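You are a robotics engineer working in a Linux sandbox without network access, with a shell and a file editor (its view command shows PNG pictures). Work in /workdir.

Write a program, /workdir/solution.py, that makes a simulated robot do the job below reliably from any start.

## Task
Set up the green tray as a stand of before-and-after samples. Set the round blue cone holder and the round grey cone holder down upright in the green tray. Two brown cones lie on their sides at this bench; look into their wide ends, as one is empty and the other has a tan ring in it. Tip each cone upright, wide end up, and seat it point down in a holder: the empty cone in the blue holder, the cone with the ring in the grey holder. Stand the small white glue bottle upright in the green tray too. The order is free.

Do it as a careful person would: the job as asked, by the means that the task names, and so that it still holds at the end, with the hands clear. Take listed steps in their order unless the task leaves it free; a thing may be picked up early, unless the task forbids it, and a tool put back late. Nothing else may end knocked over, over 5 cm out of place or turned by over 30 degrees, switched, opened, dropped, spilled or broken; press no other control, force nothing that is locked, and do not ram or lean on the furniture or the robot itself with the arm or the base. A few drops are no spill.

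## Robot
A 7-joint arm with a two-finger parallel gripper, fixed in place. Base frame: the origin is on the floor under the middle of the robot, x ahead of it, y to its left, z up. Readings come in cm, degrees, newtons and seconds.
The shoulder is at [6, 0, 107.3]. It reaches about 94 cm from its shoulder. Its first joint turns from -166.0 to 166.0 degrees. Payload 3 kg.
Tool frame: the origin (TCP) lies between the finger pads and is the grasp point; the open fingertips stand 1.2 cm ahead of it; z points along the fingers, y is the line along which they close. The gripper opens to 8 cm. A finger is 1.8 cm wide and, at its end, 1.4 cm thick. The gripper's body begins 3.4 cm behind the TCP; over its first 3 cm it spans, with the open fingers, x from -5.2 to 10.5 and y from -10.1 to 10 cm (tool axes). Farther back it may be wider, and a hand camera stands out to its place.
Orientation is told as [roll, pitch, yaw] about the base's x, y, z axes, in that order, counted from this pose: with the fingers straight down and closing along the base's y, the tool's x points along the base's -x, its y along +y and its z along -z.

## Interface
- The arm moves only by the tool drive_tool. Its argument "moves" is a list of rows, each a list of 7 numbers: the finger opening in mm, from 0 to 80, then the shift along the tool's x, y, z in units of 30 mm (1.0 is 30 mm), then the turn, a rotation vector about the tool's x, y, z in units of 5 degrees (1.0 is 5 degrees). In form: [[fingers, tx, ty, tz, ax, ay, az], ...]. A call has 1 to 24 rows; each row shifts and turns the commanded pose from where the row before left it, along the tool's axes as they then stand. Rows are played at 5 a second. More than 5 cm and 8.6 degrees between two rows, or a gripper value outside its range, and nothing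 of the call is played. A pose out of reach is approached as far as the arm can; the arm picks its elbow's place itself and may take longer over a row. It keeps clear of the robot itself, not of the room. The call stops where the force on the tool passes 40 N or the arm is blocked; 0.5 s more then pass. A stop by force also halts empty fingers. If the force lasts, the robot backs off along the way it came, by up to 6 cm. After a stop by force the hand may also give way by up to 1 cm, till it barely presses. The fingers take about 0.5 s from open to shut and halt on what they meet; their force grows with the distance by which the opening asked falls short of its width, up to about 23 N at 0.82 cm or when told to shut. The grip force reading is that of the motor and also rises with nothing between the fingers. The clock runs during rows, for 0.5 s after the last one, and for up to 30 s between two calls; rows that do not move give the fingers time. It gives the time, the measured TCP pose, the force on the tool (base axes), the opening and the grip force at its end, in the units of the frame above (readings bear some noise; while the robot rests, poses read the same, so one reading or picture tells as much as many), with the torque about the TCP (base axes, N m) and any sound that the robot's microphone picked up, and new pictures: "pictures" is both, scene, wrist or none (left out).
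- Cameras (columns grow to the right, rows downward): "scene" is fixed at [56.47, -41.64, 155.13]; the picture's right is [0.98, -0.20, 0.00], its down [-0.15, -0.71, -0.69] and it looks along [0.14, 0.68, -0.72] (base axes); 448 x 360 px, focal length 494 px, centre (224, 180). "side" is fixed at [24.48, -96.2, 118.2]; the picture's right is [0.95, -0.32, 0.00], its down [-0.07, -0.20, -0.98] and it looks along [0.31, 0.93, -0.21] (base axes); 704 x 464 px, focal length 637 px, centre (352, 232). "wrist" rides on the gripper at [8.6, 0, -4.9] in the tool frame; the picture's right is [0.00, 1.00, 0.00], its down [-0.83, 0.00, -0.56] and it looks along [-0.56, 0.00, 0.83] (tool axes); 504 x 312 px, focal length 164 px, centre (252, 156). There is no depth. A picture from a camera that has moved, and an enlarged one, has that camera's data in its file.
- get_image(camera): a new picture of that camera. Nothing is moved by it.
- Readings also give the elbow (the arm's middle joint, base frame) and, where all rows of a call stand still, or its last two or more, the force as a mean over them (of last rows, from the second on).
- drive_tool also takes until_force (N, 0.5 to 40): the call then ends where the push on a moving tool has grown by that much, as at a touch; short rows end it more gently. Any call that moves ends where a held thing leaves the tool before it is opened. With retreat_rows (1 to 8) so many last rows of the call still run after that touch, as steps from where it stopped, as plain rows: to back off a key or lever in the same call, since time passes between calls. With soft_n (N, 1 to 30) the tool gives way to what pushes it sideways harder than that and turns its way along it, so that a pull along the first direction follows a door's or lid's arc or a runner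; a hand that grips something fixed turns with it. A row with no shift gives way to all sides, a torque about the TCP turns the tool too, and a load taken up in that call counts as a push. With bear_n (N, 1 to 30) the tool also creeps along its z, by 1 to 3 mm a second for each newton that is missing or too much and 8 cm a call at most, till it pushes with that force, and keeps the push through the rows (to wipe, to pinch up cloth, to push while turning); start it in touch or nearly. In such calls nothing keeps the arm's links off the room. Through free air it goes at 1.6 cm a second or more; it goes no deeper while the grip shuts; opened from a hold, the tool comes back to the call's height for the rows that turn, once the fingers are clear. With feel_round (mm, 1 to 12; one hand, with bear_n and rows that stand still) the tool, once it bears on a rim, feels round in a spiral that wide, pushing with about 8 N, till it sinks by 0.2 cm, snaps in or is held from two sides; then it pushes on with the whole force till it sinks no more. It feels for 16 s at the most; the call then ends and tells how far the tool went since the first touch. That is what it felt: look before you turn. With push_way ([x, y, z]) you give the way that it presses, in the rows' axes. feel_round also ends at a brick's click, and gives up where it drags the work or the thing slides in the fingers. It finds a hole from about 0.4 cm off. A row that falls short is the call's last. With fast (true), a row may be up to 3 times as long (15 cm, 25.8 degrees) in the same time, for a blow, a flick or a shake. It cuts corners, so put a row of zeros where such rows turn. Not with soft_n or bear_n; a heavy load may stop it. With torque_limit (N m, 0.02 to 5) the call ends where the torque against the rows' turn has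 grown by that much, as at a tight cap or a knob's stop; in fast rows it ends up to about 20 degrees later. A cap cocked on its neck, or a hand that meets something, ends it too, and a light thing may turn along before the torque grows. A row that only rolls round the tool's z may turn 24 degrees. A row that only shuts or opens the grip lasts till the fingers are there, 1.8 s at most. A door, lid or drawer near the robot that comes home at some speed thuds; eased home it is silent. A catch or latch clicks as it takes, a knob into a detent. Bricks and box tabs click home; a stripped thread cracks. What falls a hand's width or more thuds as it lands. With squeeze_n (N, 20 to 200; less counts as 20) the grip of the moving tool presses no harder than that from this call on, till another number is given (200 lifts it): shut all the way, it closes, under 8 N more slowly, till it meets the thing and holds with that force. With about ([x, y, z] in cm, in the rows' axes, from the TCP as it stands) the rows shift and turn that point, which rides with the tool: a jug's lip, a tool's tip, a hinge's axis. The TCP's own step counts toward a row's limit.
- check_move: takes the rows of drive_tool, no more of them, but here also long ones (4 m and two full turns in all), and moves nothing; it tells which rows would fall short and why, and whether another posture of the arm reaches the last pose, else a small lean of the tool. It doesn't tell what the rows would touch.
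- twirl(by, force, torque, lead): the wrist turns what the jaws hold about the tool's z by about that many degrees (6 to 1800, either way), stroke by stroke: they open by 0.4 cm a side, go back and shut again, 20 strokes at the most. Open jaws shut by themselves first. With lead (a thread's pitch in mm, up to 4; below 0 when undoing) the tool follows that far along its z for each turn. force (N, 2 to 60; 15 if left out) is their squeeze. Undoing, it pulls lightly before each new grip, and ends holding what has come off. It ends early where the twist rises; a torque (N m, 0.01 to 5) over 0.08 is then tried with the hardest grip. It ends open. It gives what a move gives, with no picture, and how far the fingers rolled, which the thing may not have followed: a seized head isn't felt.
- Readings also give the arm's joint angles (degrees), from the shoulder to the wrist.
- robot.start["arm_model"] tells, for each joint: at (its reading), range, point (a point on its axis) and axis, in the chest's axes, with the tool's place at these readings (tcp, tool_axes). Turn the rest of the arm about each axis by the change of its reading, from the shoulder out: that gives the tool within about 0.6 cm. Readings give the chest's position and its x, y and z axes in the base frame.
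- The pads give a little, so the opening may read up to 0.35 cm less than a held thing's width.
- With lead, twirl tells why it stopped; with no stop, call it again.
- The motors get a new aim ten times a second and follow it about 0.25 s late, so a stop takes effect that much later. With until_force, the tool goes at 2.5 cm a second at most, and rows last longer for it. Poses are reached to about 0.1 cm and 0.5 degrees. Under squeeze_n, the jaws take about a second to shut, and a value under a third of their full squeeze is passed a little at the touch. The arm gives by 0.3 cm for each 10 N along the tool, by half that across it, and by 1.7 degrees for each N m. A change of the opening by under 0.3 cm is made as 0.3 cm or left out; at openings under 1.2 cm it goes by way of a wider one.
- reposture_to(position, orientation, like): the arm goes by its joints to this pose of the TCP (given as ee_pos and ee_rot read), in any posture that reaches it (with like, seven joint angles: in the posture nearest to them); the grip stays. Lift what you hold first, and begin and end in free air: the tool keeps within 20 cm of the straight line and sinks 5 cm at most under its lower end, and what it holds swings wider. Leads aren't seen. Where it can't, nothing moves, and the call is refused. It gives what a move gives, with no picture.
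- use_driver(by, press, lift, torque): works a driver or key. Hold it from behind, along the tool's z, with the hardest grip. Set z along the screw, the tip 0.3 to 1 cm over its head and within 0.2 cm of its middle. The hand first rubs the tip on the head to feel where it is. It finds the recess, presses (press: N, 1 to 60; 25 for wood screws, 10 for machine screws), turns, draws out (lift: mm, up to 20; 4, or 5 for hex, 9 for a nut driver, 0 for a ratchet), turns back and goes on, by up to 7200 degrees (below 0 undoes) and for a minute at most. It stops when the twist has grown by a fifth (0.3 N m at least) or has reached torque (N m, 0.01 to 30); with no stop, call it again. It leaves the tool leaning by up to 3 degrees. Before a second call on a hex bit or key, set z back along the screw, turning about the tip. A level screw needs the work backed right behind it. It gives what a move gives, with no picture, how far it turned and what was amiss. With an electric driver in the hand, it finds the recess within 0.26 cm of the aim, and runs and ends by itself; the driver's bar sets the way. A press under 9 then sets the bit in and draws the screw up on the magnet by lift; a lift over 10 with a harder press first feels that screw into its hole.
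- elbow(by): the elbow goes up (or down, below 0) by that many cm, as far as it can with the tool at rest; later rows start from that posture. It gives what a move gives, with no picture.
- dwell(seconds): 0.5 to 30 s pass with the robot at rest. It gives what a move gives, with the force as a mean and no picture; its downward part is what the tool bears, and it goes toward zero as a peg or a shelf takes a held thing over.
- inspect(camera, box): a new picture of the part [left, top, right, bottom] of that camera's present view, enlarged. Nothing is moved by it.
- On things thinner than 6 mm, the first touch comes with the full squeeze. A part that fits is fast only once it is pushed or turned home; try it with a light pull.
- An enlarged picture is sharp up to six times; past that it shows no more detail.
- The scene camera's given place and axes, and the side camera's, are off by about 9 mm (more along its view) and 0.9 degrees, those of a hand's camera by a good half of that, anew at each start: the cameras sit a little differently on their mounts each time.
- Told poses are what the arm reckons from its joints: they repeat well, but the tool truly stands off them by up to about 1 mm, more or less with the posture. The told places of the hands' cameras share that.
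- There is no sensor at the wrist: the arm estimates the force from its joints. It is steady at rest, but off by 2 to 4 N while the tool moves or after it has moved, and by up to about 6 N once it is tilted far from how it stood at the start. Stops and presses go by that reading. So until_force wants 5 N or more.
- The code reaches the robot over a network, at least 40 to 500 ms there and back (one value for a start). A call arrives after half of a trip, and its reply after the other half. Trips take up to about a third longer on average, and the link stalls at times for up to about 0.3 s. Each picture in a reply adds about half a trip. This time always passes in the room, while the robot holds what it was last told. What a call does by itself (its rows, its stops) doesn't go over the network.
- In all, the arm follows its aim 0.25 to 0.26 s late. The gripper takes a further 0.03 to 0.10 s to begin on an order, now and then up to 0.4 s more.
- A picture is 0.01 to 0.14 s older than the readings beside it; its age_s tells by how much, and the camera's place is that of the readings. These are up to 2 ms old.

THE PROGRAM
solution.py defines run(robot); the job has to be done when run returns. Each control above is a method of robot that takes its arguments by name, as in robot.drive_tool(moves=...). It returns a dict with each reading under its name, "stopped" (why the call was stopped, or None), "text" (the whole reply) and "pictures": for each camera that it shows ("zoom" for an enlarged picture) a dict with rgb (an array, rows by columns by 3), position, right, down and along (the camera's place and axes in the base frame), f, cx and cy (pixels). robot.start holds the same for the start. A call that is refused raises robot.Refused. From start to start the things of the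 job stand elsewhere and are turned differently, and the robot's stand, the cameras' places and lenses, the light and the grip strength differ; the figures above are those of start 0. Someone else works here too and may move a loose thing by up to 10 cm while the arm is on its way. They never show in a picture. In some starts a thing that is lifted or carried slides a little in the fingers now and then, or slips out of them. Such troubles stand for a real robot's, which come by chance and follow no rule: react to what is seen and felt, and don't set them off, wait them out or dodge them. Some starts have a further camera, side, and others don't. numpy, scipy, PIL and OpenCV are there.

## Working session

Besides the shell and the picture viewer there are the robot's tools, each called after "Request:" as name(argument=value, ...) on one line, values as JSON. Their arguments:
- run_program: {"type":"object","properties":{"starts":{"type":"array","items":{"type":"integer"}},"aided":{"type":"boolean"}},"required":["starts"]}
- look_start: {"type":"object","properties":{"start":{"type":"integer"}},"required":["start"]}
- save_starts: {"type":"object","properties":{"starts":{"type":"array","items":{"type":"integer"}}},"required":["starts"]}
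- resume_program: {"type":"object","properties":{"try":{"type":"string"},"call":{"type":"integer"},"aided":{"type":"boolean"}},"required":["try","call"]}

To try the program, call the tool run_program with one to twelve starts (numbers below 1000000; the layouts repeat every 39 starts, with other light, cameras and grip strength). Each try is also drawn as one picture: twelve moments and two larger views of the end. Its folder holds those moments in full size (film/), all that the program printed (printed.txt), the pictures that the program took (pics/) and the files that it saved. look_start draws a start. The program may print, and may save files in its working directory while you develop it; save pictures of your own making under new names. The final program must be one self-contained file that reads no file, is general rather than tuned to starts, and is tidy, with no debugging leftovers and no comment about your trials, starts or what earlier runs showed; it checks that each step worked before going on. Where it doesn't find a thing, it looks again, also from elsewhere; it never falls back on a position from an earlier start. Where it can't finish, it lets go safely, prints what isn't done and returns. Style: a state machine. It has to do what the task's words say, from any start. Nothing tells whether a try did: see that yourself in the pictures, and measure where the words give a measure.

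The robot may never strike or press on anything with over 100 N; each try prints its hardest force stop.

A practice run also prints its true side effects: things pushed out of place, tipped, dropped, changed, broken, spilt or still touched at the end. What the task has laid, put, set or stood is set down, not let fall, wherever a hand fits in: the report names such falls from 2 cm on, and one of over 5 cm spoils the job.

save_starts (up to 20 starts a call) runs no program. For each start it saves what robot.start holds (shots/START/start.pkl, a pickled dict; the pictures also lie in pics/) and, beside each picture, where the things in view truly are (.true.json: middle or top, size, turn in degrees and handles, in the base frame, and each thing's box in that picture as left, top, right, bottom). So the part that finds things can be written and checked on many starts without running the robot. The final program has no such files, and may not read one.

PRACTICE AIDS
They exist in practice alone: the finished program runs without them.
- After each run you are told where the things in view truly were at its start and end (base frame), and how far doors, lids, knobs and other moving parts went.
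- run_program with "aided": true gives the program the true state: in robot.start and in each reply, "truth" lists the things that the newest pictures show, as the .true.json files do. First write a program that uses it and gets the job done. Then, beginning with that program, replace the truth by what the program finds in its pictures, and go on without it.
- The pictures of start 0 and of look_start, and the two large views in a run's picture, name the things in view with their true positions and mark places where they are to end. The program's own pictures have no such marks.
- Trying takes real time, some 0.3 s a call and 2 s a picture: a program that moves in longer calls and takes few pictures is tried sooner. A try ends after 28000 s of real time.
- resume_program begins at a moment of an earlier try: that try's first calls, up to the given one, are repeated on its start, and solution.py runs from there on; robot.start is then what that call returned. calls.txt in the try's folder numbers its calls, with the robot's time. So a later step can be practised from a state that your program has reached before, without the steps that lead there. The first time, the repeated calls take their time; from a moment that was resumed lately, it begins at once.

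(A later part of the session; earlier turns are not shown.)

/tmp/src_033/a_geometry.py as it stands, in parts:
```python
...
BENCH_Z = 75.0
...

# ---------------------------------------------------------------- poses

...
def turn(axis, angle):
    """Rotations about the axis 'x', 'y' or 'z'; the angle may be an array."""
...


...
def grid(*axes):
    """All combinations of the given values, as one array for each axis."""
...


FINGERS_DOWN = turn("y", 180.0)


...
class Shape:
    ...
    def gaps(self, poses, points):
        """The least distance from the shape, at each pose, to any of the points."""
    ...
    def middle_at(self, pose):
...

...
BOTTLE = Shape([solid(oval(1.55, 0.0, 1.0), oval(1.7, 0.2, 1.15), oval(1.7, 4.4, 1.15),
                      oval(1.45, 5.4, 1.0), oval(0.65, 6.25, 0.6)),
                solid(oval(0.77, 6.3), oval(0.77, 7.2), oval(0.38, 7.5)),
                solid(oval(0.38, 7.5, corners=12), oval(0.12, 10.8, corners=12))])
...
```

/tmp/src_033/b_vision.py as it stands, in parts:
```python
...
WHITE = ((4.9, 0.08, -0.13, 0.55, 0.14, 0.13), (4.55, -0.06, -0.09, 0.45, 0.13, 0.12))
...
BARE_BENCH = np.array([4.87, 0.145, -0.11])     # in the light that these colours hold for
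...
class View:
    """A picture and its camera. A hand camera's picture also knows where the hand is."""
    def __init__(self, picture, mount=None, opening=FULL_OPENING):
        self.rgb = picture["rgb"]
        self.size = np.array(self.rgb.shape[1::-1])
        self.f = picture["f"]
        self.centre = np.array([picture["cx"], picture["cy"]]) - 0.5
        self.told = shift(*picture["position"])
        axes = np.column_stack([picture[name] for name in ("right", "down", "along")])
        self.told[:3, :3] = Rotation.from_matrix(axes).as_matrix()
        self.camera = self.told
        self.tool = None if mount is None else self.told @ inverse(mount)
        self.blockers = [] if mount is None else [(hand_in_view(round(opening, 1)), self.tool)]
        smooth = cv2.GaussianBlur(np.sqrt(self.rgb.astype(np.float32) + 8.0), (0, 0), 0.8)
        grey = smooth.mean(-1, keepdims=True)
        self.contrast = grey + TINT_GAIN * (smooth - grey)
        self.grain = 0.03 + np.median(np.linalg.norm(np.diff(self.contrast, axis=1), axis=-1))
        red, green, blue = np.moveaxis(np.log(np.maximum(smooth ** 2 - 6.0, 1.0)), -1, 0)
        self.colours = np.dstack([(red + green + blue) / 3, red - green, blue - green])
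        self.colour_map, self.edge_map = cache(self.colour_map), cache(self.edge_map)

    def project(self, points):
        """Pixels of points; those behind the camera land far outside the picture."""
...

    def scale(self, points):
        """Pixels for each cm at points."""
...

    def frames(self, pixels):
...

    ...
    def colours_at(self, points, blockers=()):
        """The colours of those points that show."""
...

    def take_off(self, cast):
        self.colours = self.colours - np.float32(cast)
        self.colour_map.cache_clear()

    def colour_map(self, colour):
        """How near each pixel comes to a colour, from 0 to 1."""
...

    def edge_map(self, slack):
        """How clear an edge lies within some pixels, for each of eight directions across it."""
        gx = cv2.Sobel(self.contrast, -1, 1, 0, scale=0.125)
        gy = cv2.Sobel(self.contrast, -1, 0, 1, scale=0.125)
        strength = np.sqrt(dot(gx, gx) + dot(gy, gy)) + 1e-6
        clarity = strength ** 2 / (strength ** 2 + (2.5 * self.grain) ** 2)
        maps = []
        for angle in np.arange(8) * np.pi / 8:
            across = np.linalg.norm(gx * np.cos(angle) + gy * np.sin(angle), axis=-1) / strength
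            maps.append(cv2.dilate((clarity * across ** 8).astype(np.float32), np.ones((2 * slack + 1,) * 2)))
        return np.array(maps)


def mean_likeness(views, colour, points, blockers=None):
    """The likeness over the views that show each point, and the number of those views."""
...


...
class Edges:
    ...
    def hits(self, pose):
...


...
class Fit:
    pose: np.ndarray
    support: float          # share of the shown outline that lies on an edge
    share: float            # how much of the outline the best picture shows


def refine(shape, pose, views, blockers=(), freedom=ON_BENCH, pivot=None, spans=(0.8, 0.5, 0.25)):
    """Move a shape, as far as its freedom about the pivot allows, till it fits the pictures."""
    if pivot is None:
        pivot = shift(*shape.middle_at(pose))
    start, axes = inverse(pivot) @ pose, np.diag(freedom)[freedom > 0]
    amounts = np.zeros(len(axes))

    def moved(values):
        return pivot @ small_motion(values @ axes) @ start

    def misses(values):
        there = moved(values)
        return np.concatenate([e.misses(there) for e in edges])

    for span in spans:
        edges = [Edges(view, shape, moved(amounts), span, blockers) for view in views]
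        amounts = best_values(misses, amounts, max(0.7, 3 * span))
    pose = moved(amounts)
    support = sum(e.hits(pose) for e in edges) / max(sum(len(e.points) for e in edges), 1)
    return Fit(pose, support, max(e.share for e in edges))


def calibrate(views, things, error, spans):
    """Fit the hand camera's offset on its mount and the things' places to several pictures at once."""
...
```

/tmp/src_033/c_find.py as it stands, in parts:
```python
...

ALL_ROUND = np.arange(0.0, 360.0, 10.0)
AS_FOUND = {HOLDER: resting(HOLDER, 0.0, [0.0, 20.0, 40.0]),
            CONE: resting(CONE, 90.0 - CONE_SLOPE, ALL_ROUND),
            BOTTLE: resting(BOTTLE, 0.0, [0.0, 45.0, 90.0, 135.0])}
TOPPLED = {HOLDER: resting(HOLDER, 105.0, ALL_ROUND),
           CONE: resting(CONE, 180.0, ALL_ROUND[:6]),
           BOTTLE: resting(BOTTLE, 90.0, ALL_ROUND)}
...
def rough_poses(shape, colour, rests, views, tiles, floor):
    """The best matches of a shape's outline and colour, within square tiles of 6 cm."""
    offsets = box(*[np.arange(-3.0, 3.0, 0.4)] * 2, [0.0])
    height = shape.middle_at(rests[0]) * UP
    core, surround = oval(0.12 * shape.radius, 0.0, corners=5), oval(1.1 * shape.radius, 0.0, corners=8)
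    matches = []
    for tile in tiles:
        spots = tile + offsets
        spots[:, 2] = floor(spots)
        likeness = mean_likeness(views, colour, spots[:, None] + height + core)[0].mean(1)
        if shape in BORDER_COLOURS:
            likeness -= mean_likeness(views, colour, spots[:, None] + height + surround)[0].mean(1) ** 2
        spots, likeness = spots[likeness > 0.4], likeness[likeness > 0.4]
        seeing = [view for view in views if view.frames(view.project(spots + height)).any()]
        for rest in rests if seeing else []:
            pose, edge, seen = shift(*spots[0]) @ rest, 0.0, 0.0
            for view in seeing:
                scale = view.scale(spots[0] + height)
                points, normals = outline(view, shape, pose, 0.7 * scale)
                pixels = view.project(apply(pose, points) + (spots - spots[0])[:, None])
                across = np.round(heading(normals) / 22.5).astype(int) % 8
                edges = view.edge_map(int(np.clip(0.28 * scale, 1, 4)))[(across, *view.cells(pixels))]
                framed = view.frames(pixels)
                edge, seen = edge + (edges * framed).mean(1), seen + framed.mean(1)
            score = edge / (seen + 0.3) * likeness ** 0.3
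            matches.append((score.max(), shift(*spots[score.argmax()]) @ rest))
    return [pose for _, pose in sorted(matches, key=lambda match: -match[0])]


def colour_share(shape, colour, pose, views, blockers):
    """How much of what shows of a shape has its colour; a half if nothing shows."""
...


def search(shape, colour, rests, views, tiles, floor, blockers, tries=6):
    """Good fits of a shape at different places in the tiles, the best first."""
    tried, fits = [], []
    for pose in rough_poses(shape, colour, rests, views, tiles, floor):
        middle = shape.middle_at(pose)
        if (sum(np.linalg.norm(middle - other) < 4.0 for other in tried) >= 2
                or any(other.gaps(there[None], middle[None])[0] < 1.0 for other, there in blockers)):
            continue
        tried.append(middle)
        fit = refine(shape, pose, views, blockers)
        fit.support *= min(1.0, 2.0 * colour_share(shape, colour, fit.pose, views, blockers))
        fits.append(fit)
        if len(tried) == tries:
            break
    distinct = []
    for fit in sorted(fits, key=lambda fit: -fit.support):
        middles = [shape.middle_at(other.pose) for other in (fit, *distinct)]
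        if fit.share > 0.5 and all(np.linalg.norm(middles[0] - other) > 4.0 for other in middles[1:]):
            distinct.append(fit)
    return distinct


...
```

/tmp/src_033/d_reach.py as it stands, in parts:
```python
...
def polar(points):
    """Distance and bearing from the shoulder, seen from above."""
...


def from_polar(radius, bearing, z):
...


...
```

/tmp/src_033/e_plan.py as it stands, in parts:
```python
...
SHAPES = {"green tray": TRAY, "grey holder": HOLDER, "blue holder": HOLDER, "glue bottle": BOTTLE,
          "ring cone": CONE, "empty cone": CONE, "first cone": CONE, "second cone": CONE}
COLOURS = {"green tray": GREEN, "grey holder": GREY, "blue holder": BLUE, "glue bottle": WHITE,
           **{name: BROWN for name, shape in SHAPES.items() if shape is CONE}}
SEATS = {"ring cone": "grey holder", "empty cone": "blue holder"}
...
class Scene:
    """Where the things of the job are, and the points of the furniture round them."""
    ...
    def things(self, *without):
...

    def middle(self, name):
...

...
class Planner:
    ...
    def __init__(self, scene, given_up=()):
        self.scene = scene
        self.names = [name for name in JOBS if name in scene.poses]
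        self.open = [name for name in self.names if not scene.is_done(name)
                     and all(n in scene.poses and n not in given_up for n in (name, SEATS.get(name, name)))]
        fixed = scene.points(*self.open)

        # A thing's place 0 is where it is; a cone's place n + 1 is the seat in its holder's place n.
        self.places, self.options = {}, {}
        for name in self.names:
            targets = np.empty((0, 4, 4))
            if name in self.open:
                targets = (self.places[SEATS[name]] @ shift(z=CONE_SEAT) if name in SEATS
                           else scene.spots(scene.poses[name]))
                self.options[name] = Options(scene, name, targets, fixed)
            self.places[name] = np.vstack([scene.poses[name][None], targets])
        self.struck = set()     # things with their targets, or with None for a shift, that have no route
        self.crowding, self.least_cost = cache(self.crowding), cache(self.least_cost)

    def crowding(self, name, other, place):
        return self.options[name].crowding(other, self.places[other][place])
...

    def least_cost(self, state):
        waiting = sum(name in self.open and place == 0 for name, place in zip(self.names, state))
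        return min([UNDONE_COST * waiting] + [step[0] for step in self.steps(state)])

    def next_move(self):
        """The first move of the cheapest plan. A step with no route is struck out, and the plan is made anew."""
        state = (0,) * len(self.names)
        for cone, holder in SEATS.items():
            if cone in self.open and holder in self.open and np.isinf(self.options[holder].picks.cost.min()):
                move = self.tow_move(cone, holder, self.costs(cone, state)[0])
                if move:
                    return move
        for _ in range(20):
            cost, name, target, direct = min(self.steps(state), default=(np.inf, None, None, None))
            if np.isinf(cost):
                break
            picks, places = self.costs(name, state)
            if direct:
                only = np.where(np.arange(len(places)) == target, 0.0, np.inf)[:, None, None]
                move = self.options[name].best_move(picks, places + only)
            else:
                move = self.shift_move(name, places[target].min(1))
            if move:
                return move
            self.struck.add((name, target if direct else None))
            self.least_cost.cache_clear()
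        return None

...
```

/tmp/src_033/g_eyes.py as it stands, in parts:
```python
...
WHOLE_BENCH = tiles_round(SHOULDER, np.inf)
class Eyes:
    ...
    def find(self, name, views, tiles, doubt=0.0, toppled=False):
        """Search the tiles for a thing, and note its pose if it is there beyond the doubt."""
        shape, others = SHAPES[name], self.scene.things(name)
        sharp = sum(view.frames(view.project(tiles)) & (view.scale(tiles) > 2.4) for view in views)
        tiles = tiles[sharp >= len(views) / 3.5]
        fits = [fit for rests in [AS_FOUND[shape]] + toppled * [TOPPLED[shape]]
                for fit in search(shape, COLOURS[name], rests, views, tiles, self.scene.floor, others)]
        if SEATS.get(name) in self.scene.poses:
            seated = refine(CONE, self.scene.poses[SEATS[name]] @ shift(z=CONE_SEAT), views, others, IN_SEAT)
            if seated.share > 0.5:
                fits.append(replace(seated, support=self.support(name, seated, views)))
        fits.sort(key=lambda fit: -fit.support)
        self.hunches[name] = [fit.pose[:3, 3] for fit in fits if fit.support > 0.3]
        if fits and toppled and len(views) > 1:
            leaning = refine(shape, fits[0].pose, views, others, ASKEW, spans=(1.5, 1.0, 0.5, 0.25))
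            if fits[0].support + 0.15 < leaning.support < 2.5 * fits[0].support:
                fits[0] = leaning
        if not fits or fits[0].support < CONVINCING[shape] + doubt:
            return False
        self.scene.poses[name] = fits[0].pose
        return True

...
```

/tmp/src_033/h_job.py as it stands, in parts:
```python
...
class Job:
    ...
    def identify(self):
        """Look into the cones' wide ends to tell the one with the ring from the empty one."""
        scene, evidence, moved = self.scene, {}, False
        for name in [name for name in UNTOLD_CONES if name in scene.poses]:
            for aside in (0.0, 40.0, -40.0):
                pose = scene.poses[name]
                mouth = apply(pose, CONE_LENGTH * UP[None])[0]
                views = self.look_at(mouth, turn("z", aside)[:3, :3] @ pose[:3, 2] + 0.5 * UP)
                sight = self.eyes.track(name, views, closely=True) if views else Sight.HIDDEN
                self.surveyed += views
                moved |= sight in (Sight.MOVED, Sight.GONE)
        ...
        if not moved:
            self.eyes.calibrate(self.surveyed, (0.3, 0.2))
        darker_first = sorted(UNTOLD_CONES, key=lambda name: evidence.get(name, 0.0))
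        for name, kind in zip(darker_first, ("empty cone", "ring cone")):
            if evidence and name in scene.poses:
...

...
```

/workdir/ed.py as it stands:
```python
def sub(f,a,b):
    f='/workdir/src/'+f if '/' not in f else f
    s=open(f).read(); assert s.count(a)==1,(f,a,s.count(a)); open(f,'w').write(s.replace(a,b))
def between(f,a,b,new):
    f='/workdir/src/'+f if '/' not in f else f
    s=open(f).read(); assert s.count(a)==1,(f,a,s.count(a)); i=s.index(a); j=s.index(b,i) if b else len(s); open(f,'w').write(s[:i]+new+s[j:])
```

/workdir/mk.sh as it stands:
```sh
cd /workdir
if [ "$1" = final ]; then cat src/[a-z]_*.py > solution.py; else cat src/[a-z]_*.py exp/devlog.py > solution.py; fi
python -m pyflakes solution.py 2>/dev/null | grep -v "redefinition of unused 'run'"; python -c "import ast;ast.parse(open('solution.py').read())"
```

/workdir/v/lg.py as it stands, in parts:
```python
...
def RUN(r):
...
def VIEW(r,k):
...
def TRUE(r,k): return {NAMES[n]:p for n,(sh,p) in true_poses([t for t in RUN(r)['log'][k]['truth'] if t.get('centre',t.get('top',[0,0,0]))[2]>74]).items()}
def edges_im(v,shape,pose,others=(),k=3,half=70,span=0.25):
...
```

View /workdir/v/a.png

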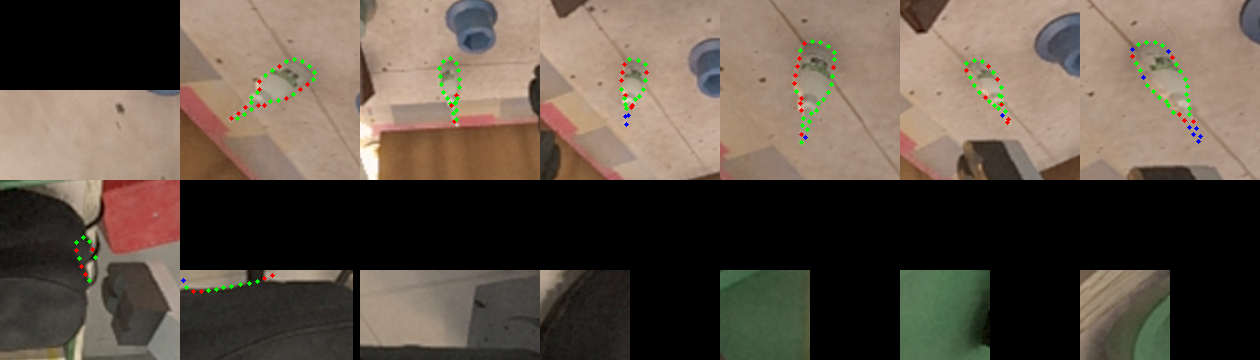

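```bash
cd /workdir; python - <<'EOF'
from ed import *
sub('a_geometry.py','''FINGERS_DOWN = turn("y", 180.0)
''','''def remembered(method):
    """Keeps a method's results in its object's memory, so that they are freed along with the object."""
    def look_up(self, *arguments):
        results = self.memory.setdefault(method.__name__, {})
        if arguments not in results:
            results[arguments] = method(self, *arguments)
        return results[arguments]

    return look_up


FINGERS_DOWN = turn("y", 180.0)
''')
sub('b_vision.py','''        self.colour_map, self.edge_map = cache(self.colour_map), cache(self.edge_map)
''','''        self.memory = {}
''')
sub('b_vision.py','''        self.colour_map.cache_clear()

    def colour_map''','''        self.memory.clear()

    @remembered
    def colour_map''')
sub('b_vision.py','''    def edge_map(self, slack):
        """How clear an edge lies within some pixels, for each of eight directions across it."""''','''    @remembered
    def edge_map(self, slack):
        """How clear an edge lies within some pixels, from 0 to 255, for each of eight directions across it."""''')
sub('b_vision.py','''        clarity = strength ** 2 / (''','''        clarity = 255 * strength ** 2 / (''')
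sub('b_vision.py','''(clarity * across ** 8).astype(np.float32)''','''(clarity * across ** 8).astype(np.uint8)''')
sub('b_vision.py','''    share: float            # how much of the outline the best picture shows
''','''    share: float            # how much of the outline the best picture shows
    count: int              # of the outline's points that show, in all pictures
''')
sub('b_vision.py','''    pose = moved(amounts)
    support = sum(e.hits(pose) for e in edges) / max(sum(len(e.points) for e in edges), 1)
    return Fit(pose, support, max(e.share for e in edges))''','''    pose, count = moved(amounts), sum(len(e.points) for e in edges)
    return Fit(pose, sum(e.hits(pose) for e in edges) / max(count, 1), max(e.share for e in edges), count)''')
sub('c_find.py','''        fit.support *= min(1.0, 2.0 * colour_share(shape, colour, fit.pose, views, blockers))
''','''        fit.support *= min(1.0, 2.0 * colour_share(shape, colour, fit.pose, views, blockers))
        fit.support *= min(1.0, np.sqrt(fit.count / 40))        # a short outline fits by chance more easily
''')
sub('e_plan.py','''        self.crowding, self.least_cost = cache(self.crowding), cache(self.least_cost)

    def crowding(''','''        self.memory = {}

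    @remembered
    def crowding(''')
sub('e_plan.py','''    def least_cost(self, state):''','''    @remembered
    def least_cost(self, state):''')
sub('e_plan.py','''            self.least_cost.cache_clear()
''','''            self.memory.pop("least_cost", None)
''')
sub('h_job.py','''            self.eyes.calibrate(self.surveyed, (0.3, 0.2))
''','''            self.eyes.calibrate(self.surveyed, (0.3, 0.2))
        self.surveyed = []
''')
EOF
grep -n "Fit(" src/*.py; grep -n "cache" src/*.py
cd v; cat > b2.py <<'EOF'
from lg import *
import resource
def survey_views(r):
    d=RUN(r); views=[VIEW(r,k) for k in range(7)]
    sc=Scene(); sc.poses=dict(next(e for e in d['log'] if e['state']=='identify')['poses'])
    bearing=polar(sc.middle('green tray'))[1]
    beside={side: from_polar(*grid(np.arange(60.0, 90.0, 2.0), bearing + side * np.arange(15.0, 32.0)),BENCH_Z)[:, :3, 3] for side in (-1, 1)}
    side=max(beside,key=lambda s: mean_likeness(views[:3],WHITE,beside[s])[0].mean())
    cast=np.median(np.vstack([v.colours_at(beside[side]) for v in views[:3]]),axis=0)-BARE_BENCH
    for v in views: v.take_off(cast)
    return sc,views
if __name__=='__main__':
  for r in sys.argv[1:]:
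    sc,views=survey_views(r); sc.poses.pop('glue bottle',None)
    T={}
    for k in range(7): T.update(TRUE(r,k))
    tiles=WHOLE_BENCH
    sharp=sum(v.frames(v.project(tiles))&(v.scale(tiles)>2.4) for v in views); tiles=tiles[sharp>=len(views)/3.5]
    fits=search(BOTTLE,WHITE,AS_FOUND[BOTTLE],views,tiles,sc.floor,sc.things())
    print(r,' | '.join('%s %.2f n%d'%('TRUE' if np.linalg.norm((f.pose-T['glue bottle'])[:2,3])<1 else 'false%s'%f.pose[:2,3].round(),f.support,f.count) for f in fits),'M',resource.getrusage(0).ru_maxrss//1024,flush=True)
EOF
export OMP_NUM_THREADS=1 OPENBLAS_NUM_THREADS=1
(timeout 560 python b2.py 034:333 019:0 019:1 019:10 019:27 019:34 019:35 019:36 019:38 019:6 019:9 021:119 021:120 021:122 021:125 021:128 021:129 021:131 021:132 021:134 > o1.txt 2>&1 &) ; timeout 560 python b2.py 021:135 021:154 022:130 022:202 022:203 022:207 022:210 022:211 022:213 022:218 022:219 022:221 022:224 022:225 025:47 025:54 025:77 031:315 031:322 > o2.txt 2>&1; sleep 12; cat o1.txt o2.txt
```

```text
src/b_vision.py:242:    return Fit(pose, sum(e.hits(pose) for e in edges) / max(count, 1), max(e.share for e in edges), count)
src/a_geometry.py:15:from functools import cache, cached_property, reduce
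src/a_geometry.py:165:    @cached_property
src/a_geometry.py:169:    @cached_property
src/a_geometry.py:173:    @cached_property
src/b_vision.py:22:@cache
src/e_plan.py:49:@cache
034:333 TRUE 0.67 n156 | false[-5. 57.] 0.36 n81 M 189
019:0 TRUE 0.90 n127 | false[14. 58.] 0.40 n22 | false[25. 47.] 0.37 n68 M 230
019:1 TRUE 0.56 n159 | false[89. 56.] 0.43 n84 | false[95. 55.] 0.41 n75 | false[75. 60.] 0.39 n133 M 256
019:10 TRUE 0.67 n159 | false[99. 54.] 0.30 n53 | false[ 5. 53.] 0.21 n64 | false[73. 59.] 0.19 n132 M 288
019:27 TRUE 0.84 n157 | false[ 99. -26.] 0.49 n67 | false[102. -31.] 0.31 n61 M 288
019:34 TRUE 0.86 n139 | false[-6. 52.] 0.46 n71 | false[96. 50.] 0.44 n54 M 290
019:35 TRUE 0.85 n149 | false[102. -31.] 0.44 n55 | false[ 98. -27.] 0.36 n78 | false[67.  4.] 0.26 n163 M 294
019:36 TRUE 0.84 n164 | false[-5. 52.] 0.39 n67 M 294
019:38 TRUE 0.77 n155 | false[97. 50.] 0.43 n53 | false[-5. 52.] 0.38 n68 M 294
019:6 TRUE 0.82 n131 | false[-5. 53.] 0.40 n23 | false[57. 22.] 0.36 n70 M 294
019:9 TRUE 0.78 n151 | false[26. 46.] 0.49 n61 M 303
021:119 TRUE 0.74 n157 | false[-5. 52.] 0.46 n59 M 303
021:120 TRUE 0.89 n164 | false[102. -31.] 0.40 n73 | false[ 99. -26.] 0.32 n100 | false[34. 41.] 0.30 n74 M 303
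021:122 TRUE 0.88 n155 | false[32. 53.] 0.42 n62 | false[20. 66.] 0.41 n21 | false[37. 45.] 0.38 n78 M 303
021:125 TRUE 0.80 n152 | false[100. -29.] 0.41 n74 | false[ 90. -12.] 0.18 n123 M 303
021:128 TRUE 0.80 n153 | false[-5. 52.] 0.45 n75 | false[97. 50.] 0.41 n66 | false[93. 51.] 0.37 n78 M 303
021:129 TRUE 0.74 n141 | false[93. 51.] 0.49 n69 | false[97. 50.] 0.46 n70 | false[-5. 52.] 0.39 n85 M 303
021:131 TRUE 0.83 n151 | false[94. 51.] 0.58 n48 | false[-6. 52.] 0.42 n67 M 303
021:132 TRUE 0.74 n146 | false[33. 41.] 0.32 n62 | false[ 88. -12.] 0.22 n109 M 303
021:134 TRUE 0.68 n154 | false[92. 51.] 0.53 n68 | false[88. 51.] 0.51 n76 | false[97. 50.] 0.39 n71 M 303
021:135 TRUE 0.76 n149 | false[93. 51.] 0.45 n77 | false[97. 50.] 0.40 n67 | false[-6. 52.] 0.40 n70 M 187
021:154 TRUE 0.82 n147 | false[97. 50.] 0.50 n64 | false[89. 51.] 0.47 n72 | false[-5. 52.] 0.37 n82 M 228
022:130 TRUE 0.90 n163 | false[95. 50.] 0.45 n47 | false[-5. 52.] 0.42 n59 M 251
022:202 TRUE 0.92 n152 | false[-5. 52.] 0.43 n68 | false[97. 50.] 0.39 n33 M 272
022:203 TRUE 0.75 n153 | false[33. 41.] 0.44 n82 M 275
022:207 TRUE 0.72 n136 | false[97. 50.] 0.42 n69 | false[-5. 52.] 0.38 n78 | false[89. 51.] 0.32 n93 M 278
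022:210 TRUE 0.84 n154 | false[23. 49.] 0.45 n15 | false[102. -31.] 0.34 n71 M 281
022:211 TRUE 0.87 n158 M 283
022:213 TRUE 0.77 n159 | false[95. 50.] 0.49 n45 | false[-5. 52.] 0.37 n67 M 285
022:218 TRUE 0.76 n161 | false[102. -31.] 0.42 n95 | false[ 98. -27.] 0.30 n83 M 286
022:219 TRUE 0.82 n158 | false[ 99. -26.] 0.48 n71 | false[101. -31.] 0.45 n74 M 286
022:221 TRUE 0.84 n159 | false[36. 45.] 0.42 n81 M 286
022:224 TRUE 0.61 n155 | false[88. 56.] 0.42 n59 | false[-5. 58.] 0.38 n76 | false[-17.  56.] 0.14 n23 M 286
022:225 TRUE 0.75 n148 | false[100. -30.] 0.43 n72 | false[105. -38.] 0.31 n59 | false[103. -33.] 0.29 n61 M 286
025:47 TRUE 0.84 n155 | false[34. 41.] 0.43 n79 | false[102. -31.] 0.42 n69 M 286
025:54 TRUE 0.78 n157 | false[102. -31.] 0.42 n66 | false[ 98. -27.] 0.40 n84 | false[34. 41.] 0.33 n82 M 288
025:77 TRUE 0.78 n154 | false[97. 50.] 0.40 n80 | false[-5. 52.] 0.39 n79 M 290
031:315 TRUE 0.91 n144 | false[101. -31.] 0.51 n59 | false[ 98. -27.] 0.41 n61 M 292
031:322 TRUE 0.80 n157 | false[-7. 57.] 0.30 n74 | false[98. 54.] 0.21 n53 M 294
```

```bash
cd /workdir; python - <<'EOF'
from ed import *
s=open('src/a_geometry.py').read()
a=s.index('def remembered'); b=s.index('FINGERS_DOWN = turn')
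block=s[a:b]; s=s[:a]+s[b:]
k=s.index('# ---------------------------------------------------------------- poses')
s=s[:k]+block+s[k:]
open('src/a_geometry.py','w').write(s)
EOF
sed -n 34,56p src/a_geometry.py; bash mk.sh
```

```text
PAD_MIDDLE = 0.28                       # the pads' middle lies this far ahead of the TCP
FULL_OPENING = 8.0
HOVER = 11.0                            # the hand comes in and leaves this far along its fingers
HORIZON = 3.0                           # clearances beyond this count as ample
UP = np.array([0.0, 0.0, 1.0])


def remembered(method):
    """Keeps a method's results in its object's memory, so that they are freed along with the object."""
    def look_up(self, *arguments):
        results = self.memory.setdefault(method.__name__, {})
        if arguments not in results:
            results[arguments] = method(self, *arguments)
        return results[arguments]

    return look_up


# ---------------------------------------------------------------- poses

def shift(x=0.0, y=0.0, z=0.0):
    """Translations; the arguments may be arrays."""
    xyz = np.stack(np.broadcast_arrays(x, y, z), -1)
```

Request:
run_program(starts=[333,326], aided=true)

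```text
start 333: the program ran to its end; ended at 272 s after 148 calls; force stops 0; side effects: none; picture: runs/036_start333/film.png
truly, at the start (base frame, cm): cone holder middle [37.3, 79.0, 77.6], turned -19.0 degrees; green packing tray top [13.0, 71.0, 75.4], turned 0.0 degrees; cone holder middle [33.0, 61.0, 77.6], turned 0.0 degrees; brown cone middle [45.2, 59.6, 76.8], turned 75.0 degrees; blue cone holder top [37.3, 79.0, 75.5], turned -19.0 degrees; finished cone middle [7.6, 63.7, 77.2], turned 175.0 degrees; grey cone holder top [33.0, 61.0, 75.5], turned 0.0 degrees; glue bottle middle [48.6, 75.1, 80.4], turned -53.0 degrees
truly, at the end (base frame, cm): cone holder middle [18.2, 70.7, 78.0], turned 141.0 degrees; green packing tray top [13.0, 71.0, 75.4], turned 0.0 degrees; cone holder middle [7.4, 79.1, 78.0], turned -90.0 degrees; brown cone middle [18.2, 70.7, 80.8], turned 141.0 degrees; finished cone middle [7.4, 79.1, 80.8], turned -150.0 degrees; grey cone holder top [7.4, 79.1, 75.9], turned -90.0 degrees; glue bottle middle [48.6, 75.1, 80.4], turned -53.0 degrees; green packing tray middle [13.0, 71.0, 77.5], turned 0.0 degrees; black backpack middle [-14.2, 79.6, 82.5], turned 0.0 degrees; tied cable coil middle [4.0, 96.5, 75.8], turned -60.0 degrees; orange box middle [10.0, 110.7, 117.0], turned 6.0 degrees; marker pen middle [-2.5, 109.2, 115.4], turned -4.0 degrees; blue label box middle [19.5, 111.5, 115.9], turned 6.0 degrees; marker pen middle [32.5, 108.8, 115.4], turned 3.0 degrees
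truly, parts that move: drill feed lever turns from 0 (shut) to 75 (open) degrees: -0 at the start, -0 to -0 on the way, -0 at the end; drill chuck turns from 0 (shut) to 360 (open) degrees: 0 at the start, 0 to 0 on the way, 0 at the end; drill quill slides from 0 (shut) to 46 (open) mm: -0 at the start, -0 to -0 on the way, -0 at the end
Not in place: glue bottle

start 326: the program ran to its end; ended at 242 s after 138 calls; force stops 0; side effects: none; picture: runs/036_start326/film.png
truly, at the start (base frame, cm): cone holder middle [34.2, 85.3, 77.6], turned 76.0 degrees; green packing tray top [13.8, 62.8, 75.4], turned 0.0 degrees; cone holder middle [47.1, 75.1, 77.6], turned 123.0 degrees; brown cone middle [45.2, 54.6, 76.8], turned 75.0 degrees; blue cone holder top [34.2, 85.3, 75.5], turned 76.0 degrees; finished cone middle [8.4, 55.5, 77.2], turned 175.0 degrees; grey cone holder top [47.1, 75.1, 75.5], turned 123.0 degrees; glue bottle middle [57.2, 52.2, 80.4], turned 48.0 degrees; green packing tray middle [13.8, 62.8, 77.5], turned 0.0 degrees; black backpack middle [-14.2, 74.6, 82.5], turned 0.0 degrees; backpack strap middle [-11.2, 48.6, 67.6]; backpack strap middle [-19.7, 48.5, 64.6]
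truly, at the end (base frame, cm): cone holder middle [13.6, 62.7, 78.0], turned 81.0 degrees; green packing tray top [13.8, 62.8, 75.4], turned 0.0 degrees; cone holder middle [7.9, 71.0, 78.0], turned -151.0 degrees; brown cone middle [13.6, 62.7, 80.8], turned 141.0 degrees; blue cone holder top [13.6, 62.7, 75.9], turned 81.0 degrees; finished cone middle [7.9, 71.0, 80.8], turned -151.0 degrees; grey cone holder top [7.9, 71.0, 75.9], turned -151.0 degrees; glue bottle middle [8.2, 54.6, 80.8], turned 106.0 degrees; green packing tray middle [13.8, 62.8, 77.5], turned 0.0 degrees; black backpack middle [-14.2, 74.6, 82.5], turned 0.0 degrees; tied cable coil middle [4.0, 91.5, 75.8], turned -60.0 degrees; orange box middle [10.0, 105.7, 117.0], turned 6.0 degrees; marker pen middle [-2.5, 104.2, 115.4], turned -4.0 degrees
The stand of samples is set up.
```

```bash
cd /workdir; cut -c1-200 runs/036_start333/dev.txt; grep -o "M[0-9]*/[0-9]*" runs/036_start326/dev.txt | tail -1
```

```text
[('RLIMIT_AS', (-1, -1)), ('RLIMIT_CPU', (-1, -1)), ('RLIMIT_DATA', (-1, -1)), ('RLIMIT_RSS', (-1, -1))]
      find glue bottle False 
      find glue bottle False 
      find glue bottle False 
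      find glue bottle False 
survey   -> IDENTIFY t=100 cpu=54.7 pic=13 M210/238 [ 0.04  0.   -0.44 -0.67 -0.46  0.47] 2468
      green tray [13.01 70.96 77.5 ] green err [ 0.01 -0.04  0.  ] yaw -0 tilt 0/0
      blue holder [37.36 78.94 77.6 ] blue  err [ 0.06 -0.06  0.  ] yaw 4 tilt 0/0
      first cone [ 7.64 63.61 77.15] 
      second cone [45.26 59.6  76.75] 
      grey holder [33.04 60.92 77.6 ] grey  err [ 0.04 -0.08  0.  ] yaw -2 tilt 0/0
      glue bottle [12.49 55.25 76.15] glue  err [-36.11 -19.85  -4.25] yaw -38 tilt 90/0
      ring first cone 0.49594474
      ring second cone -0.8091612
identify -> PLAN     t=120 cpu=1.7 pic=15 M225/238 [ 0.    0.07 -0.41 -0.57 -0.43  0.5 ] 2468
      green tray [13.02 70.96 77.5 ] green err [ 0.02 -0.04  0.  ] yaw 0 tilt 0/None
      blue holder [37.39 78.93 77.6 ] blue  err [ 0.09 -0.07  0.  ] yaw 6 tilt 0/0
      grey holder [33.05 60.92 77.6 ] grey  err [ 0.05 -0.08  0.  ] yaw -2 tilt 0/0
      glue bottle [12.26 55.53 76.15] glue  err [-36.34 -19.57  -4.25] yaw -38 tilt 90/0
      empty cone [45.27 59.6  76.75] empty err [ 0.07 -0.   -0.05] yaw -0 tilt 71/71
      ring cone [ 7.64 63.62 77.15] ring  err [ 0.04 -0.08 -0.05] yaw -0 tilt 71/71
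plan     -> APPROACH t=120 cpu=3.0 pic=15 M239/287 grey holder final=1 | r66.7 a66 z78.7 tilt12 to157 | r79.1 a89 z79.1 tilt12 to45
approach -> GRASP    t=127 cpu=0.2 pic=16 M239/287 grey  err [ 0.11 -0.    0.  ] yaw -1 tilt 0/0 op 8.00 q [  31   54   48   79  -33   75 -142]
grasp    -> CARRY    t=136 cpu=0.2 pic=17 M239/287 op 5.84
carry    -> CARRY    t=142 cpu=0.6 pic=18 M239/287 grey  err [ 0.05 -0.02 -0.02] yaw -1 tilt 0/0 op 5.84 q [ 68  65  31  66 -25  47 -37]
carry    -> PLACE    t=144 cpu=0.3 pic=19 M239/287 grey  err [ 0.06 -0.04 -0.03] yaw -1 tilt 0/0 op 5.84 q [ 68  65  31  65 -25  48 -37]
      touch z=79.07 [0.4, 0.8, -3.8]
place    -> PLAN     t=149 cpu=0.2 pic=20 M239/287 grey  err [ 0.02 -0.08  0.  ] yaw -2 tilt 0/0 op 8.00 q [ 63  54  34  74 -22  52 -38]
plan     -> APPROACH t=149 cpu=1.6 pic=20 M217/287 ring cone final=1 | r68.0 a88 z79.8 tilt31 to124 | r78.5 a88 z85.8 tilt55 to60
approach -> GRASP    t=154 cpu=0.2 pic=21 M217/287 ring  err [ 0.08 -0.1  -0.05] yaw -0 tilt 71/71 op 8.00 q [ 62  63  32  52  -4  90 -15]
grasp    -> CARRY    t=163 cpu=0.2 pic=22 M217/287 op 7.00
carry    -> CARRY    t=168 cpu=0.4 pic=23 M217/287 ring  err [ 0.07 -0.12  0.08] yaw -0 tilt 71/71 op 7.00 q [ 38  71  64  84  -6  34 -78]
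carry    -> PLACE    t=169 cpu=0.3 pic=24 M217/287 ring  err [ 0.19  0.03 -0.1 ] yaw 0 tilt 0/1 op 7.00 q [ 38  72  64  83  -6  35 -79]
      touch z=85.70 [-1.1, 1.5, 0.3]
place    -> PLAN     t=176 cpu=0.1 pic=25 M217/287 ring  err [ 0.2  -0.1  -0.04] yaw 0 tilt 0/0 op 8.00 q [ 26  70  66  90  -6  39 -84]
plan     -> APPROACH t=176 cpu=1.9 pic=25 M217/287 blue holder final=1 | r84.9 a68 z78.9 tilt24 to-22 | r63.3 a84 z79.3 tilt24 to-180
approach -> GRASP    t=185 cpu=0.3 pic=26 M217/287 blue  err [ 0.01 -0.02  0.  ] yaw 1 tilt 0/0 op 8.00 q [  43   58   41   74  -61   45 -125]
      find blue holder True blue  err [-0.05 -0.02  0.  ] yaw -0 tilt 0/0
      track blue holder MOVED blue  err [-0.05 -0.02  0.  ] yaw -0 tilt 0/0
grasp    -> PLAN     t=189 cpu=0.4 pic=27 M217/287 op 8.00
plan     -> APPROACH t=189 cpu=1.8 pic=27 M217/287 blue holder final=1 | r83.6 a73 z78.9 tilt24 to-45 | r72.1 a80 z79.3 tilt24 to105
approach -> GRASP    t=201 cpu=0.3 pic=28 M217/287 blue  err [-0.12 -0.12  0.  ] yaw -0 tilt 0/0 op 8.00 q [ 73  52   7  70 -34  46  70]
grasp    -> CARRY    t=210 cpu=0.2 pic=29 M217/287 op 5.76
carry    -> CARRY    t=219 cpu=0.5 pic=30 M217/287 blue  err [-0.17 -0.09 -0.02] yaw 1 tilt 0/1 op 5.76 q [ 39  74  58  72 -36  66 -94]
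carry    -> PLACE    t=221 cpu=0.3 pic=31 M217/287 blue  err [ 0.35 -0.03 -0.04] yaw 1 tilt 0/0 op 5.76 q [ 39  74  58  71 -36  66 -94]
      touch z=79.29 [-3.2, 1.8, -2.5]
place    -> PLAN     t=226 cpu=0.3 pic=32 M217/287 blue  err [ 0.15 -0.06  0.  ] yaw 4 tilt 0/0 op 7.96 q [ 38  69  60  66 -32  76 -98]
plan     -> APPROACH t=226 cpu=1.4 pic=32 M217/287 empty cone final=1 | r72.3 a53 z79.4 tilt39 to81 | r70.8 a80 z85.9 tilt40 to3
approach -> GRASP    t=236 cpu=0.3 pic=33 M217/287 empty err [-0.   -0.07 -0.05] yaw 0 tilt 71/71 op 7.96 q [10 54 40 84  9 55 29]
grasp    -> CARRY    t=245 cpu=0.1 pic=34 M217/287 op 6.96
carry    -> CARRY    t=251 cpu=0.3 pic=35 M217/287 empty err [ 0.03 -0.08 -0.  ] yaw -0 tilt 71/72 op 6.96 q [ 65  32   9 112 -51  -5  39]
carry    -> CARRY    t=253 cpu=0.3 pic=36 M217/287 empty err [ 0.13 -0.03 -0.05] yaw -0 tilt 0/1 op 6.96 q [ 86  31 -13 111 -55  -3  62]
carry    -> CARRY    t=255 cpu=0.4 pic=37 M217/287 empty err [ 0.09 -0.05  0.02] yaw -0 tilt 0/0 op 6.96 q [ 70  32   4 111 -55  -5  46]
carry    -> PLACE    t=256 cpu=0.3 pic=38 M217/287 empty err [ 0.13  0.01 -0.08] yaw 0 tilt 0/1 op 6.96 q [ 70  31   3 112 -55  -5  47]
      touch z=85.82 [0.5, -0.5, -1.8]
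place    -> PLAN     t=263 cpu=0.2 pic=39 M217/287 empty err [ 0.06 -0.05 -0.05] yaw -1 tilt 0/1 op 7.96 q [ 85  21 -14 127 -55 -12  51]
plan     -> REVIEW   t=263 cpu=0.8 pic=39 M217/287 
review   -> PLAN     t=272 cpu=0.5 pic=41 M217/287 [ 0.    0.07 -0.41 -0.57 -0.43  0.5 ] 2468
      green tray [13.04 70.98 77.5 ] green err [ 0.04 -0.02  0.  ] yaw -0 tilt 0/0
      blue holder [18.29 70.68 78.  ] blue  err [ 0.09 -0.02  0.  ] yaw -0 tilt 0/0
      grey holder [ 7.53 79.05 78.  ] grey  err [ 0.13 -0.05  0.  ] yaw -0 tilt 0/0
      glue bottle [12.51 55.74 76.15] glue  err [-36.09 -19.36  -4.25] yaw -36 tilt 90/0
      empty cone [18.3  70.7  80.72] empty err [ 0.1  -0.   -0.08] yaw 0 tilt 0/1
      ring cone [ 7.46 79.11 80.73] ring  err [ 0.06  0.01 -0.07] yaw -0 tilt 0/0
plan     -> LEAVE    t=272 cpu=0.9 pic=41 M217/287 
leave    -> None     t=272 cpu=0.0 pic=41 M217/287 
M213/269
```

```bash
cd /workdir/v; export OMP_NUM_THREADS=1 OPENBLAS_NUM_THREADS=1; cat > b3.py <<'EOF'
from b2 import *
r='036:333'; d=RUN(r)
sc,views=survey_views(r); bot=sc.poses.pop('glue bottle'); others=sc.things()
cast=View(d['log'][0]['pic']).colours[0,0]-views[0].colours[0,0]
tiles=WHOLE_BENCH
sharp=sum(v.frames(v.project(tiles))&(v.scale(tiles)>2.4) for v in views); tiles=tiles[sharp>=len(views)/3.5]
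rp=rough_poses(BOTTLE,WHITE,AS_FOUND[BOTTLE],views,tiles,sc.floor)
print([tuple(p[:2,3].round().astype(int).tolist()) for p in rp[:30]])
fits=search(BOTTLE,WHITE,AS_FOUND[BOTTLE],views,tiles,sc.floor,others)
print([(f.pose[:2,3],round(f.support,2),f.count) for f in fits])
V=[VIEW(r,k) for k in range(7,13)]
for v in V: v.take_off(cast); print(v.tool[:3,3])
for vs in (V[:2],V[:4],V[4:6]):
    f=refine(BOTTLE,bot,vs,others); print('%.2f %.2f n%d col %.2f'%(f.support,f.share,f.count,colour_share(BOTTLE,WHITE,f.pose,vs,others)))
f=refine(BOTTLE,bot,views,others); print('in survey views %.2f %.2f n%d col %.2f'%(f.support,f.share,f.count,colour_share(BOTTLE,WHITE,f.pose,views,others)))
cv2.imwrite('a.png',np.vstack([np.hstack([edges_im(v,BOTTLE,bot,others,k=2,half=52) for v in V]),np.hstack([edges_im(v,BOTTLE,bot,others,k=2,half=52) for v in views[:6]])]))
EOF
python b3.py
```

```text
[(-19, 56), (-5, 57), (-5, 57), (-21, 55), (-5, 57), (-23, 55), (-15, 55), (-17, 56), (-15, 55), (-6, 57), (-5, 57), (-20, 56), (-21, 55), (-23, 55), (-15, 55), (49, 75), (49, 75), (-5, 57), (-5, 57), (-23, 55), (49, 75), (49, 75), (87, 57), (-5, 57), (13, 52), (49, 75), (49, 75), (49, 75), (88, 57), (88, 57)]
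[(array([-14.63,  55.36]), np.float64(0.36), 24), (array([-4.86, 57.22]), np.float64(0.35), 78)]
[-13.13  49.76 100.07]
[-20.45  52.42 100.  ]
[-9.42 56.59 99.97]
[-15.33  61.46 100.01]
[ -3.66  51.39 100.02]
[-10.37  55.31 100.  ]
0.49 0.78 n49 col 0.92
0.49 0.78 n49 col 0.92
0.48 0.78 n46 col 0.94
in survey views 0.36 0.50 n67 col 0.98
```

View /workdir/v/a.png

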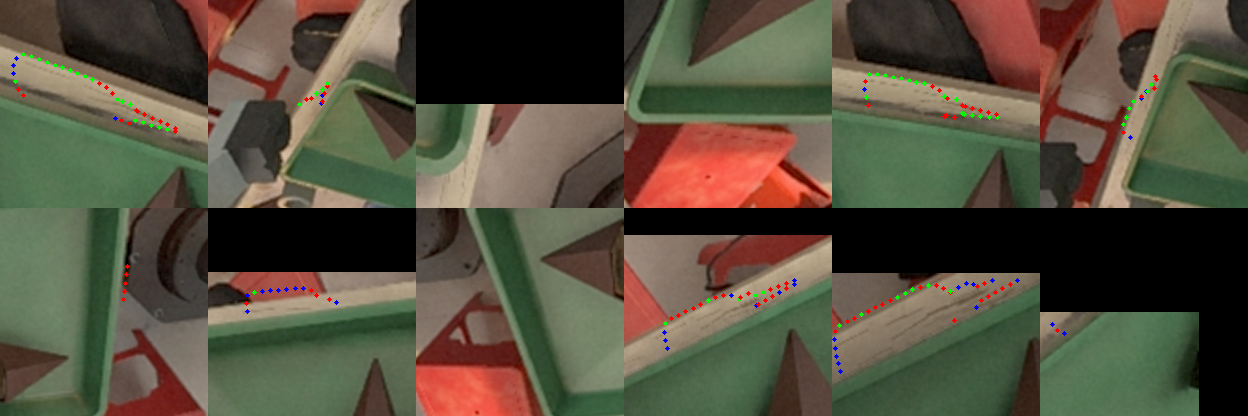

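```bash
cd /workdir; python - <<'EOF'
from ed import *
sub('c_find.py','score = edge / (seen + 0.3) * likeness ** 0.3','score = edge / (seen + SEEN) * likeness ** 0.3')
sub('c_find.py','ALL_ROUND = np','SEEN = 1.0\nALL_ROUND = np')
EOF
cd v; cat > b4.py <<'EOF'
from b2 import *
import dev
for r in sys.argv[1:]:
    sc,views=survey_views(r); T={}
    for k in range(7): T.update(TRUE(r,k))
    tiles=WHOLE_BENCH
    sharp=sum(v.frames(v.project(tiles))&(v.scale(tiles)>2.4) for v in views); tiles=tiles[sharp>=len(views)/3.5]
    line=r
    for name in ('blue holder','grey holder','glue bottle'):
        sh=SHAPES[name]; others=[(SHAPES[n],p) for n,p in T.items() if n!=name]; res=[]
        for s in (0.3,1.0,2.0):
            dev.SEEN=s; tried=[]; rank=None
            for pose in rough_poses(sh,COLOURS[name],AS_FOUND[sh],views,tiles,sc.floor):
                m=sh.middle_at(pose)
                if sum(np.linalg.norm(m-o)<4 for o in tried)>=2 or any(o.gaps(t[None],m[None])[0]<1 for o,t in others): continue
                if np.linalg.norm(m-sh.middle_at(T[name]))<1.2: rank=len(tried); break
                tried.append(m)
            res.append(rank)
        line+=' %s %s'%(name[:4],res)
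    print(line,flush=True)
EOF
export OMP_NUM_THREADS=1 OPENBLAS_NUM_THREADS=1
(timeout 570 python b4.py 036:333 034:333 019:0 019:1 019:10 019:27 019:34 019:35 019:36 019:38 019:6 019:9 021:119 021:120 021:122 021:125 021:128 021:129 021:131 021:132 021:134 > o1.txt 2>&1 &) ; timeout 570 python b4.py 036:326 021:135 021:154 022:130 022:202 022:203 022:207 022:210 022:211 022:213 022:218 022:219 022:221 022:224 022:225 025:47 025:54 025:77 031:315 031:322 > o2.txt 2>&1; sleep 5; cat o1.txt o2.txt
```

```text
036:333 blue [0, 0, 0] grey [0, 0, 0] glue [7, 1, 0]
034:333 blue [0, 0, 0] grey [0, 0, 0] glue [4, 0, 0]
019:0 blue [0, 0, 0] grey [0, 0, 0] glue [0, 0, 0]
019:1 blue [0, 0, 0] grey [0, 0, 0] glue [1, 0, 0]
019:10 blue [0, 0, 0] grey [0, 0, 0] glue [0, 0, 0]
019:27 blue [0, 0, 0] grey [0, 0, 0] glue [0, 0, 0]
019:34 blue [0, 0, 0] grey [0, 0, 0] glue [0, 0, 0]
019:35 blue [0, 0, 0] grey [0, 0, 0] glue [0, 0, 0]
019:36 blue [0, 0, 0] grey [0, 0, 0] glue [0, 0, 0]
019:38 blue [0, 0, 0] grey [0, 0, 0] glue [0, 0, 0]
019:6 blue [0, 0, 0] grey [0, 0, 0] glue [0, 0, 0]
019:9 blue [0, 0, 0] grey [0, 0, 0] glue [0, 0, 0]
021:119 blue [0, 0, 0] grey [0, 0, 0] glue [3, 0, 0]
021:120 blue [0, 0, 0] grey [0, 0, 0] glue [0, 0, 0]
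021:122 blue [0, 0, 0] grey [0, 0, 0] glue [0, 0, 0]
021:125 blue [0, 0, 0] grey [0, 0, 0] glue [0, 0, 0]
021:128 blue [0, 0, 0] grey [0, 0, 0] glue [0, 0, 0]
021:129 blue [0, 0, 0] grey [0, 0, 0] glue [0, 0, 0]
021:131 blue [0, 0, 0] grey [0, 0, 0] glue [0, 0, 0]
036:326 blue [0, 0, 0] grey [0, 0, 0] glue [0, 0, 0]
021:135 blue [0, 0, 0] grey [0, 0, 0] glue [0, 0, 0]
021:154 blue [0, 0, 0] grey [0, 0, 0] glue [0, 0, 0]
022:130 blue [0, 0, 0] grey [0, 0, 0] glue [0, 0, 0]
022:202 blue [0, 0, 0] grey [0, 0, 0] glue [0, 0, 0]
022:203 blue [0, 0, 0] grey [0, 0, 0] glue [0, 0, 0]
022:207 blue [0, 0, 0] grey [0, 0, 0] glue [0, 0, 0]
022:210 blue [0, 0, 0] grey [0, 0, 0] glue [0, 0, 0]
022:211 blue [0, 0, 0] grey [0, 0, 0] glue [0, 0, 0]
022:213 blue [0, 0, 0] grey [0, 0, 0] glue [0, 0, 0]
022:218 blue [0, 0, 0] grey [0, 0, 0] glue [0, 0, 0]
022:219 blue [0, 0, 0] grey [0, 0, 0] glue [0, 0, 0]
022:221 blue [0, 0, 0] grey [0, 0, 0] glue [0, 0, 0]
022:224 blue [0, 0, 0] grey [0, 0, 0] glue [5, 4, 1]
022:225 blue [0, 0, 0] grey [0, 0, 0] glue [0, 0, 0]
025:47 blue [0, 0, 0] grey [0, 0, 0] glue [0, 0, 0]
025:54 blue [0, 0, 0] grey [0, 0, 0] glue [0, 0, 0]
025:77 blue [0, 0, 0] grey [0, 0, 0] glue [0, 0, 0]
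```

```bash
cd /workdir; python - <<'EOF'
from ed import *
sub('c_find.py','score = edge / (seen + SEEN) * likeness ** 0.3','score = edge / (seen + 1.5) * likeness ** 0.3       # a match counts more if more pictures show it')
sub('c_find.py','SEEN = 1.0\n','')
sub('c_find.py','tries=6','tries=8')
sub('c_find.py','np.sqrt(fit.count / 40)','np.sqrt(fit.count / 50)')
between('g_eyes.py','''        fits = [fit for rests in [AS_FOUND''','''        if SEATS.get(name) in self.scene.poses:''','''        fits = search(shape, COLOURS[name], AS_FOUND[shape], views, tiles, self.scene.floor, others)
        if toppled:
            lying = search(shape, COLOURS[name], TOPPLED[shape], views, tiles, self.scene.floor, others)
            fits += [replace(fit, support=fit.support - 0.08) for fit in lying]     # the less likely way to rest
''')
EOF
sed -n '/def find/,/def track/p' src/g_eyes.py; cat ed.py
```

```text
    def find(self, name, views, tiles, doubt=0.0, toppled=False):
        """Search the tiles for a thing, and note its pose if it is there beyond the doubt."""
        shape, others = SHAPES[name], self.scene.things(name)
        sharp = sum(view.frames(view.project(tiles)) & (view.scale(tiles) > 2.4) for view in views)
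        tiles = tiles[sharp >= len(views) / 3.5]
        fits = search(shape, COLOURS[name], AS_FOUND[shape], views, tiles, self.scene.floor, others)
        if toppled:
            lying = search(shape, COLOURS[name], TOPPLED[shape], views, tiles, self.scene.floor, others)
            fits += [replace(fit, support=fit.support - 0.08) for fit in lying]     # the less likely way to rest
        if SEATS.get(name) in self.scene.poses:
            seated = refine(CONE, self.scene.poses[SEATS[name]] @ shift(z=CONE_SEAT), views, others, IN_SEAT)
            if seated.share > 0.5:
                fits.append(replace(seated, support=self.support(name, seated, views)))
        fits.sort(key=lambda fit: -fit.support)
        self.hunches[name] = [fit.pose[:3, 3] for fit in fits if fit.support > 0.3]
        if fits and toppled and len(views) > 1:
            leaning = refine(shape, fits[0].pose, views, others, ASKEW, spans=(1.5, 1.0, 0.5, 0.25))
            if fits[0].support + 0.15 < leaning.support < 2.5 * fits[0].support:
                fits[0] = leaning
        if not fits or fits[0].support < CONVINCING[shape] + doubt:
            return False
        self.scene.poses[name] = fits[0].pose
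        return True

    def track(self, name, views, closely=False):
def sub(f,a,b):
    f='/workdir/src/'+f if '/' not in f else f
    s=open(f).read(); assert s.count(a)==1,(f,a,s.count(a)); open(f,'w').write(s.replace(a,b))
def between(f,a,b,new):
    f='/workdir/src/'+f if '/' not in f else f
    s=open(f).read(); assert s.count(a)==1,(f,a,s.count(a)); i=s.index(a); j=s.index(b,i) if b else len(s); open(f,'w').write(s[:i]+new+s[j:])
```

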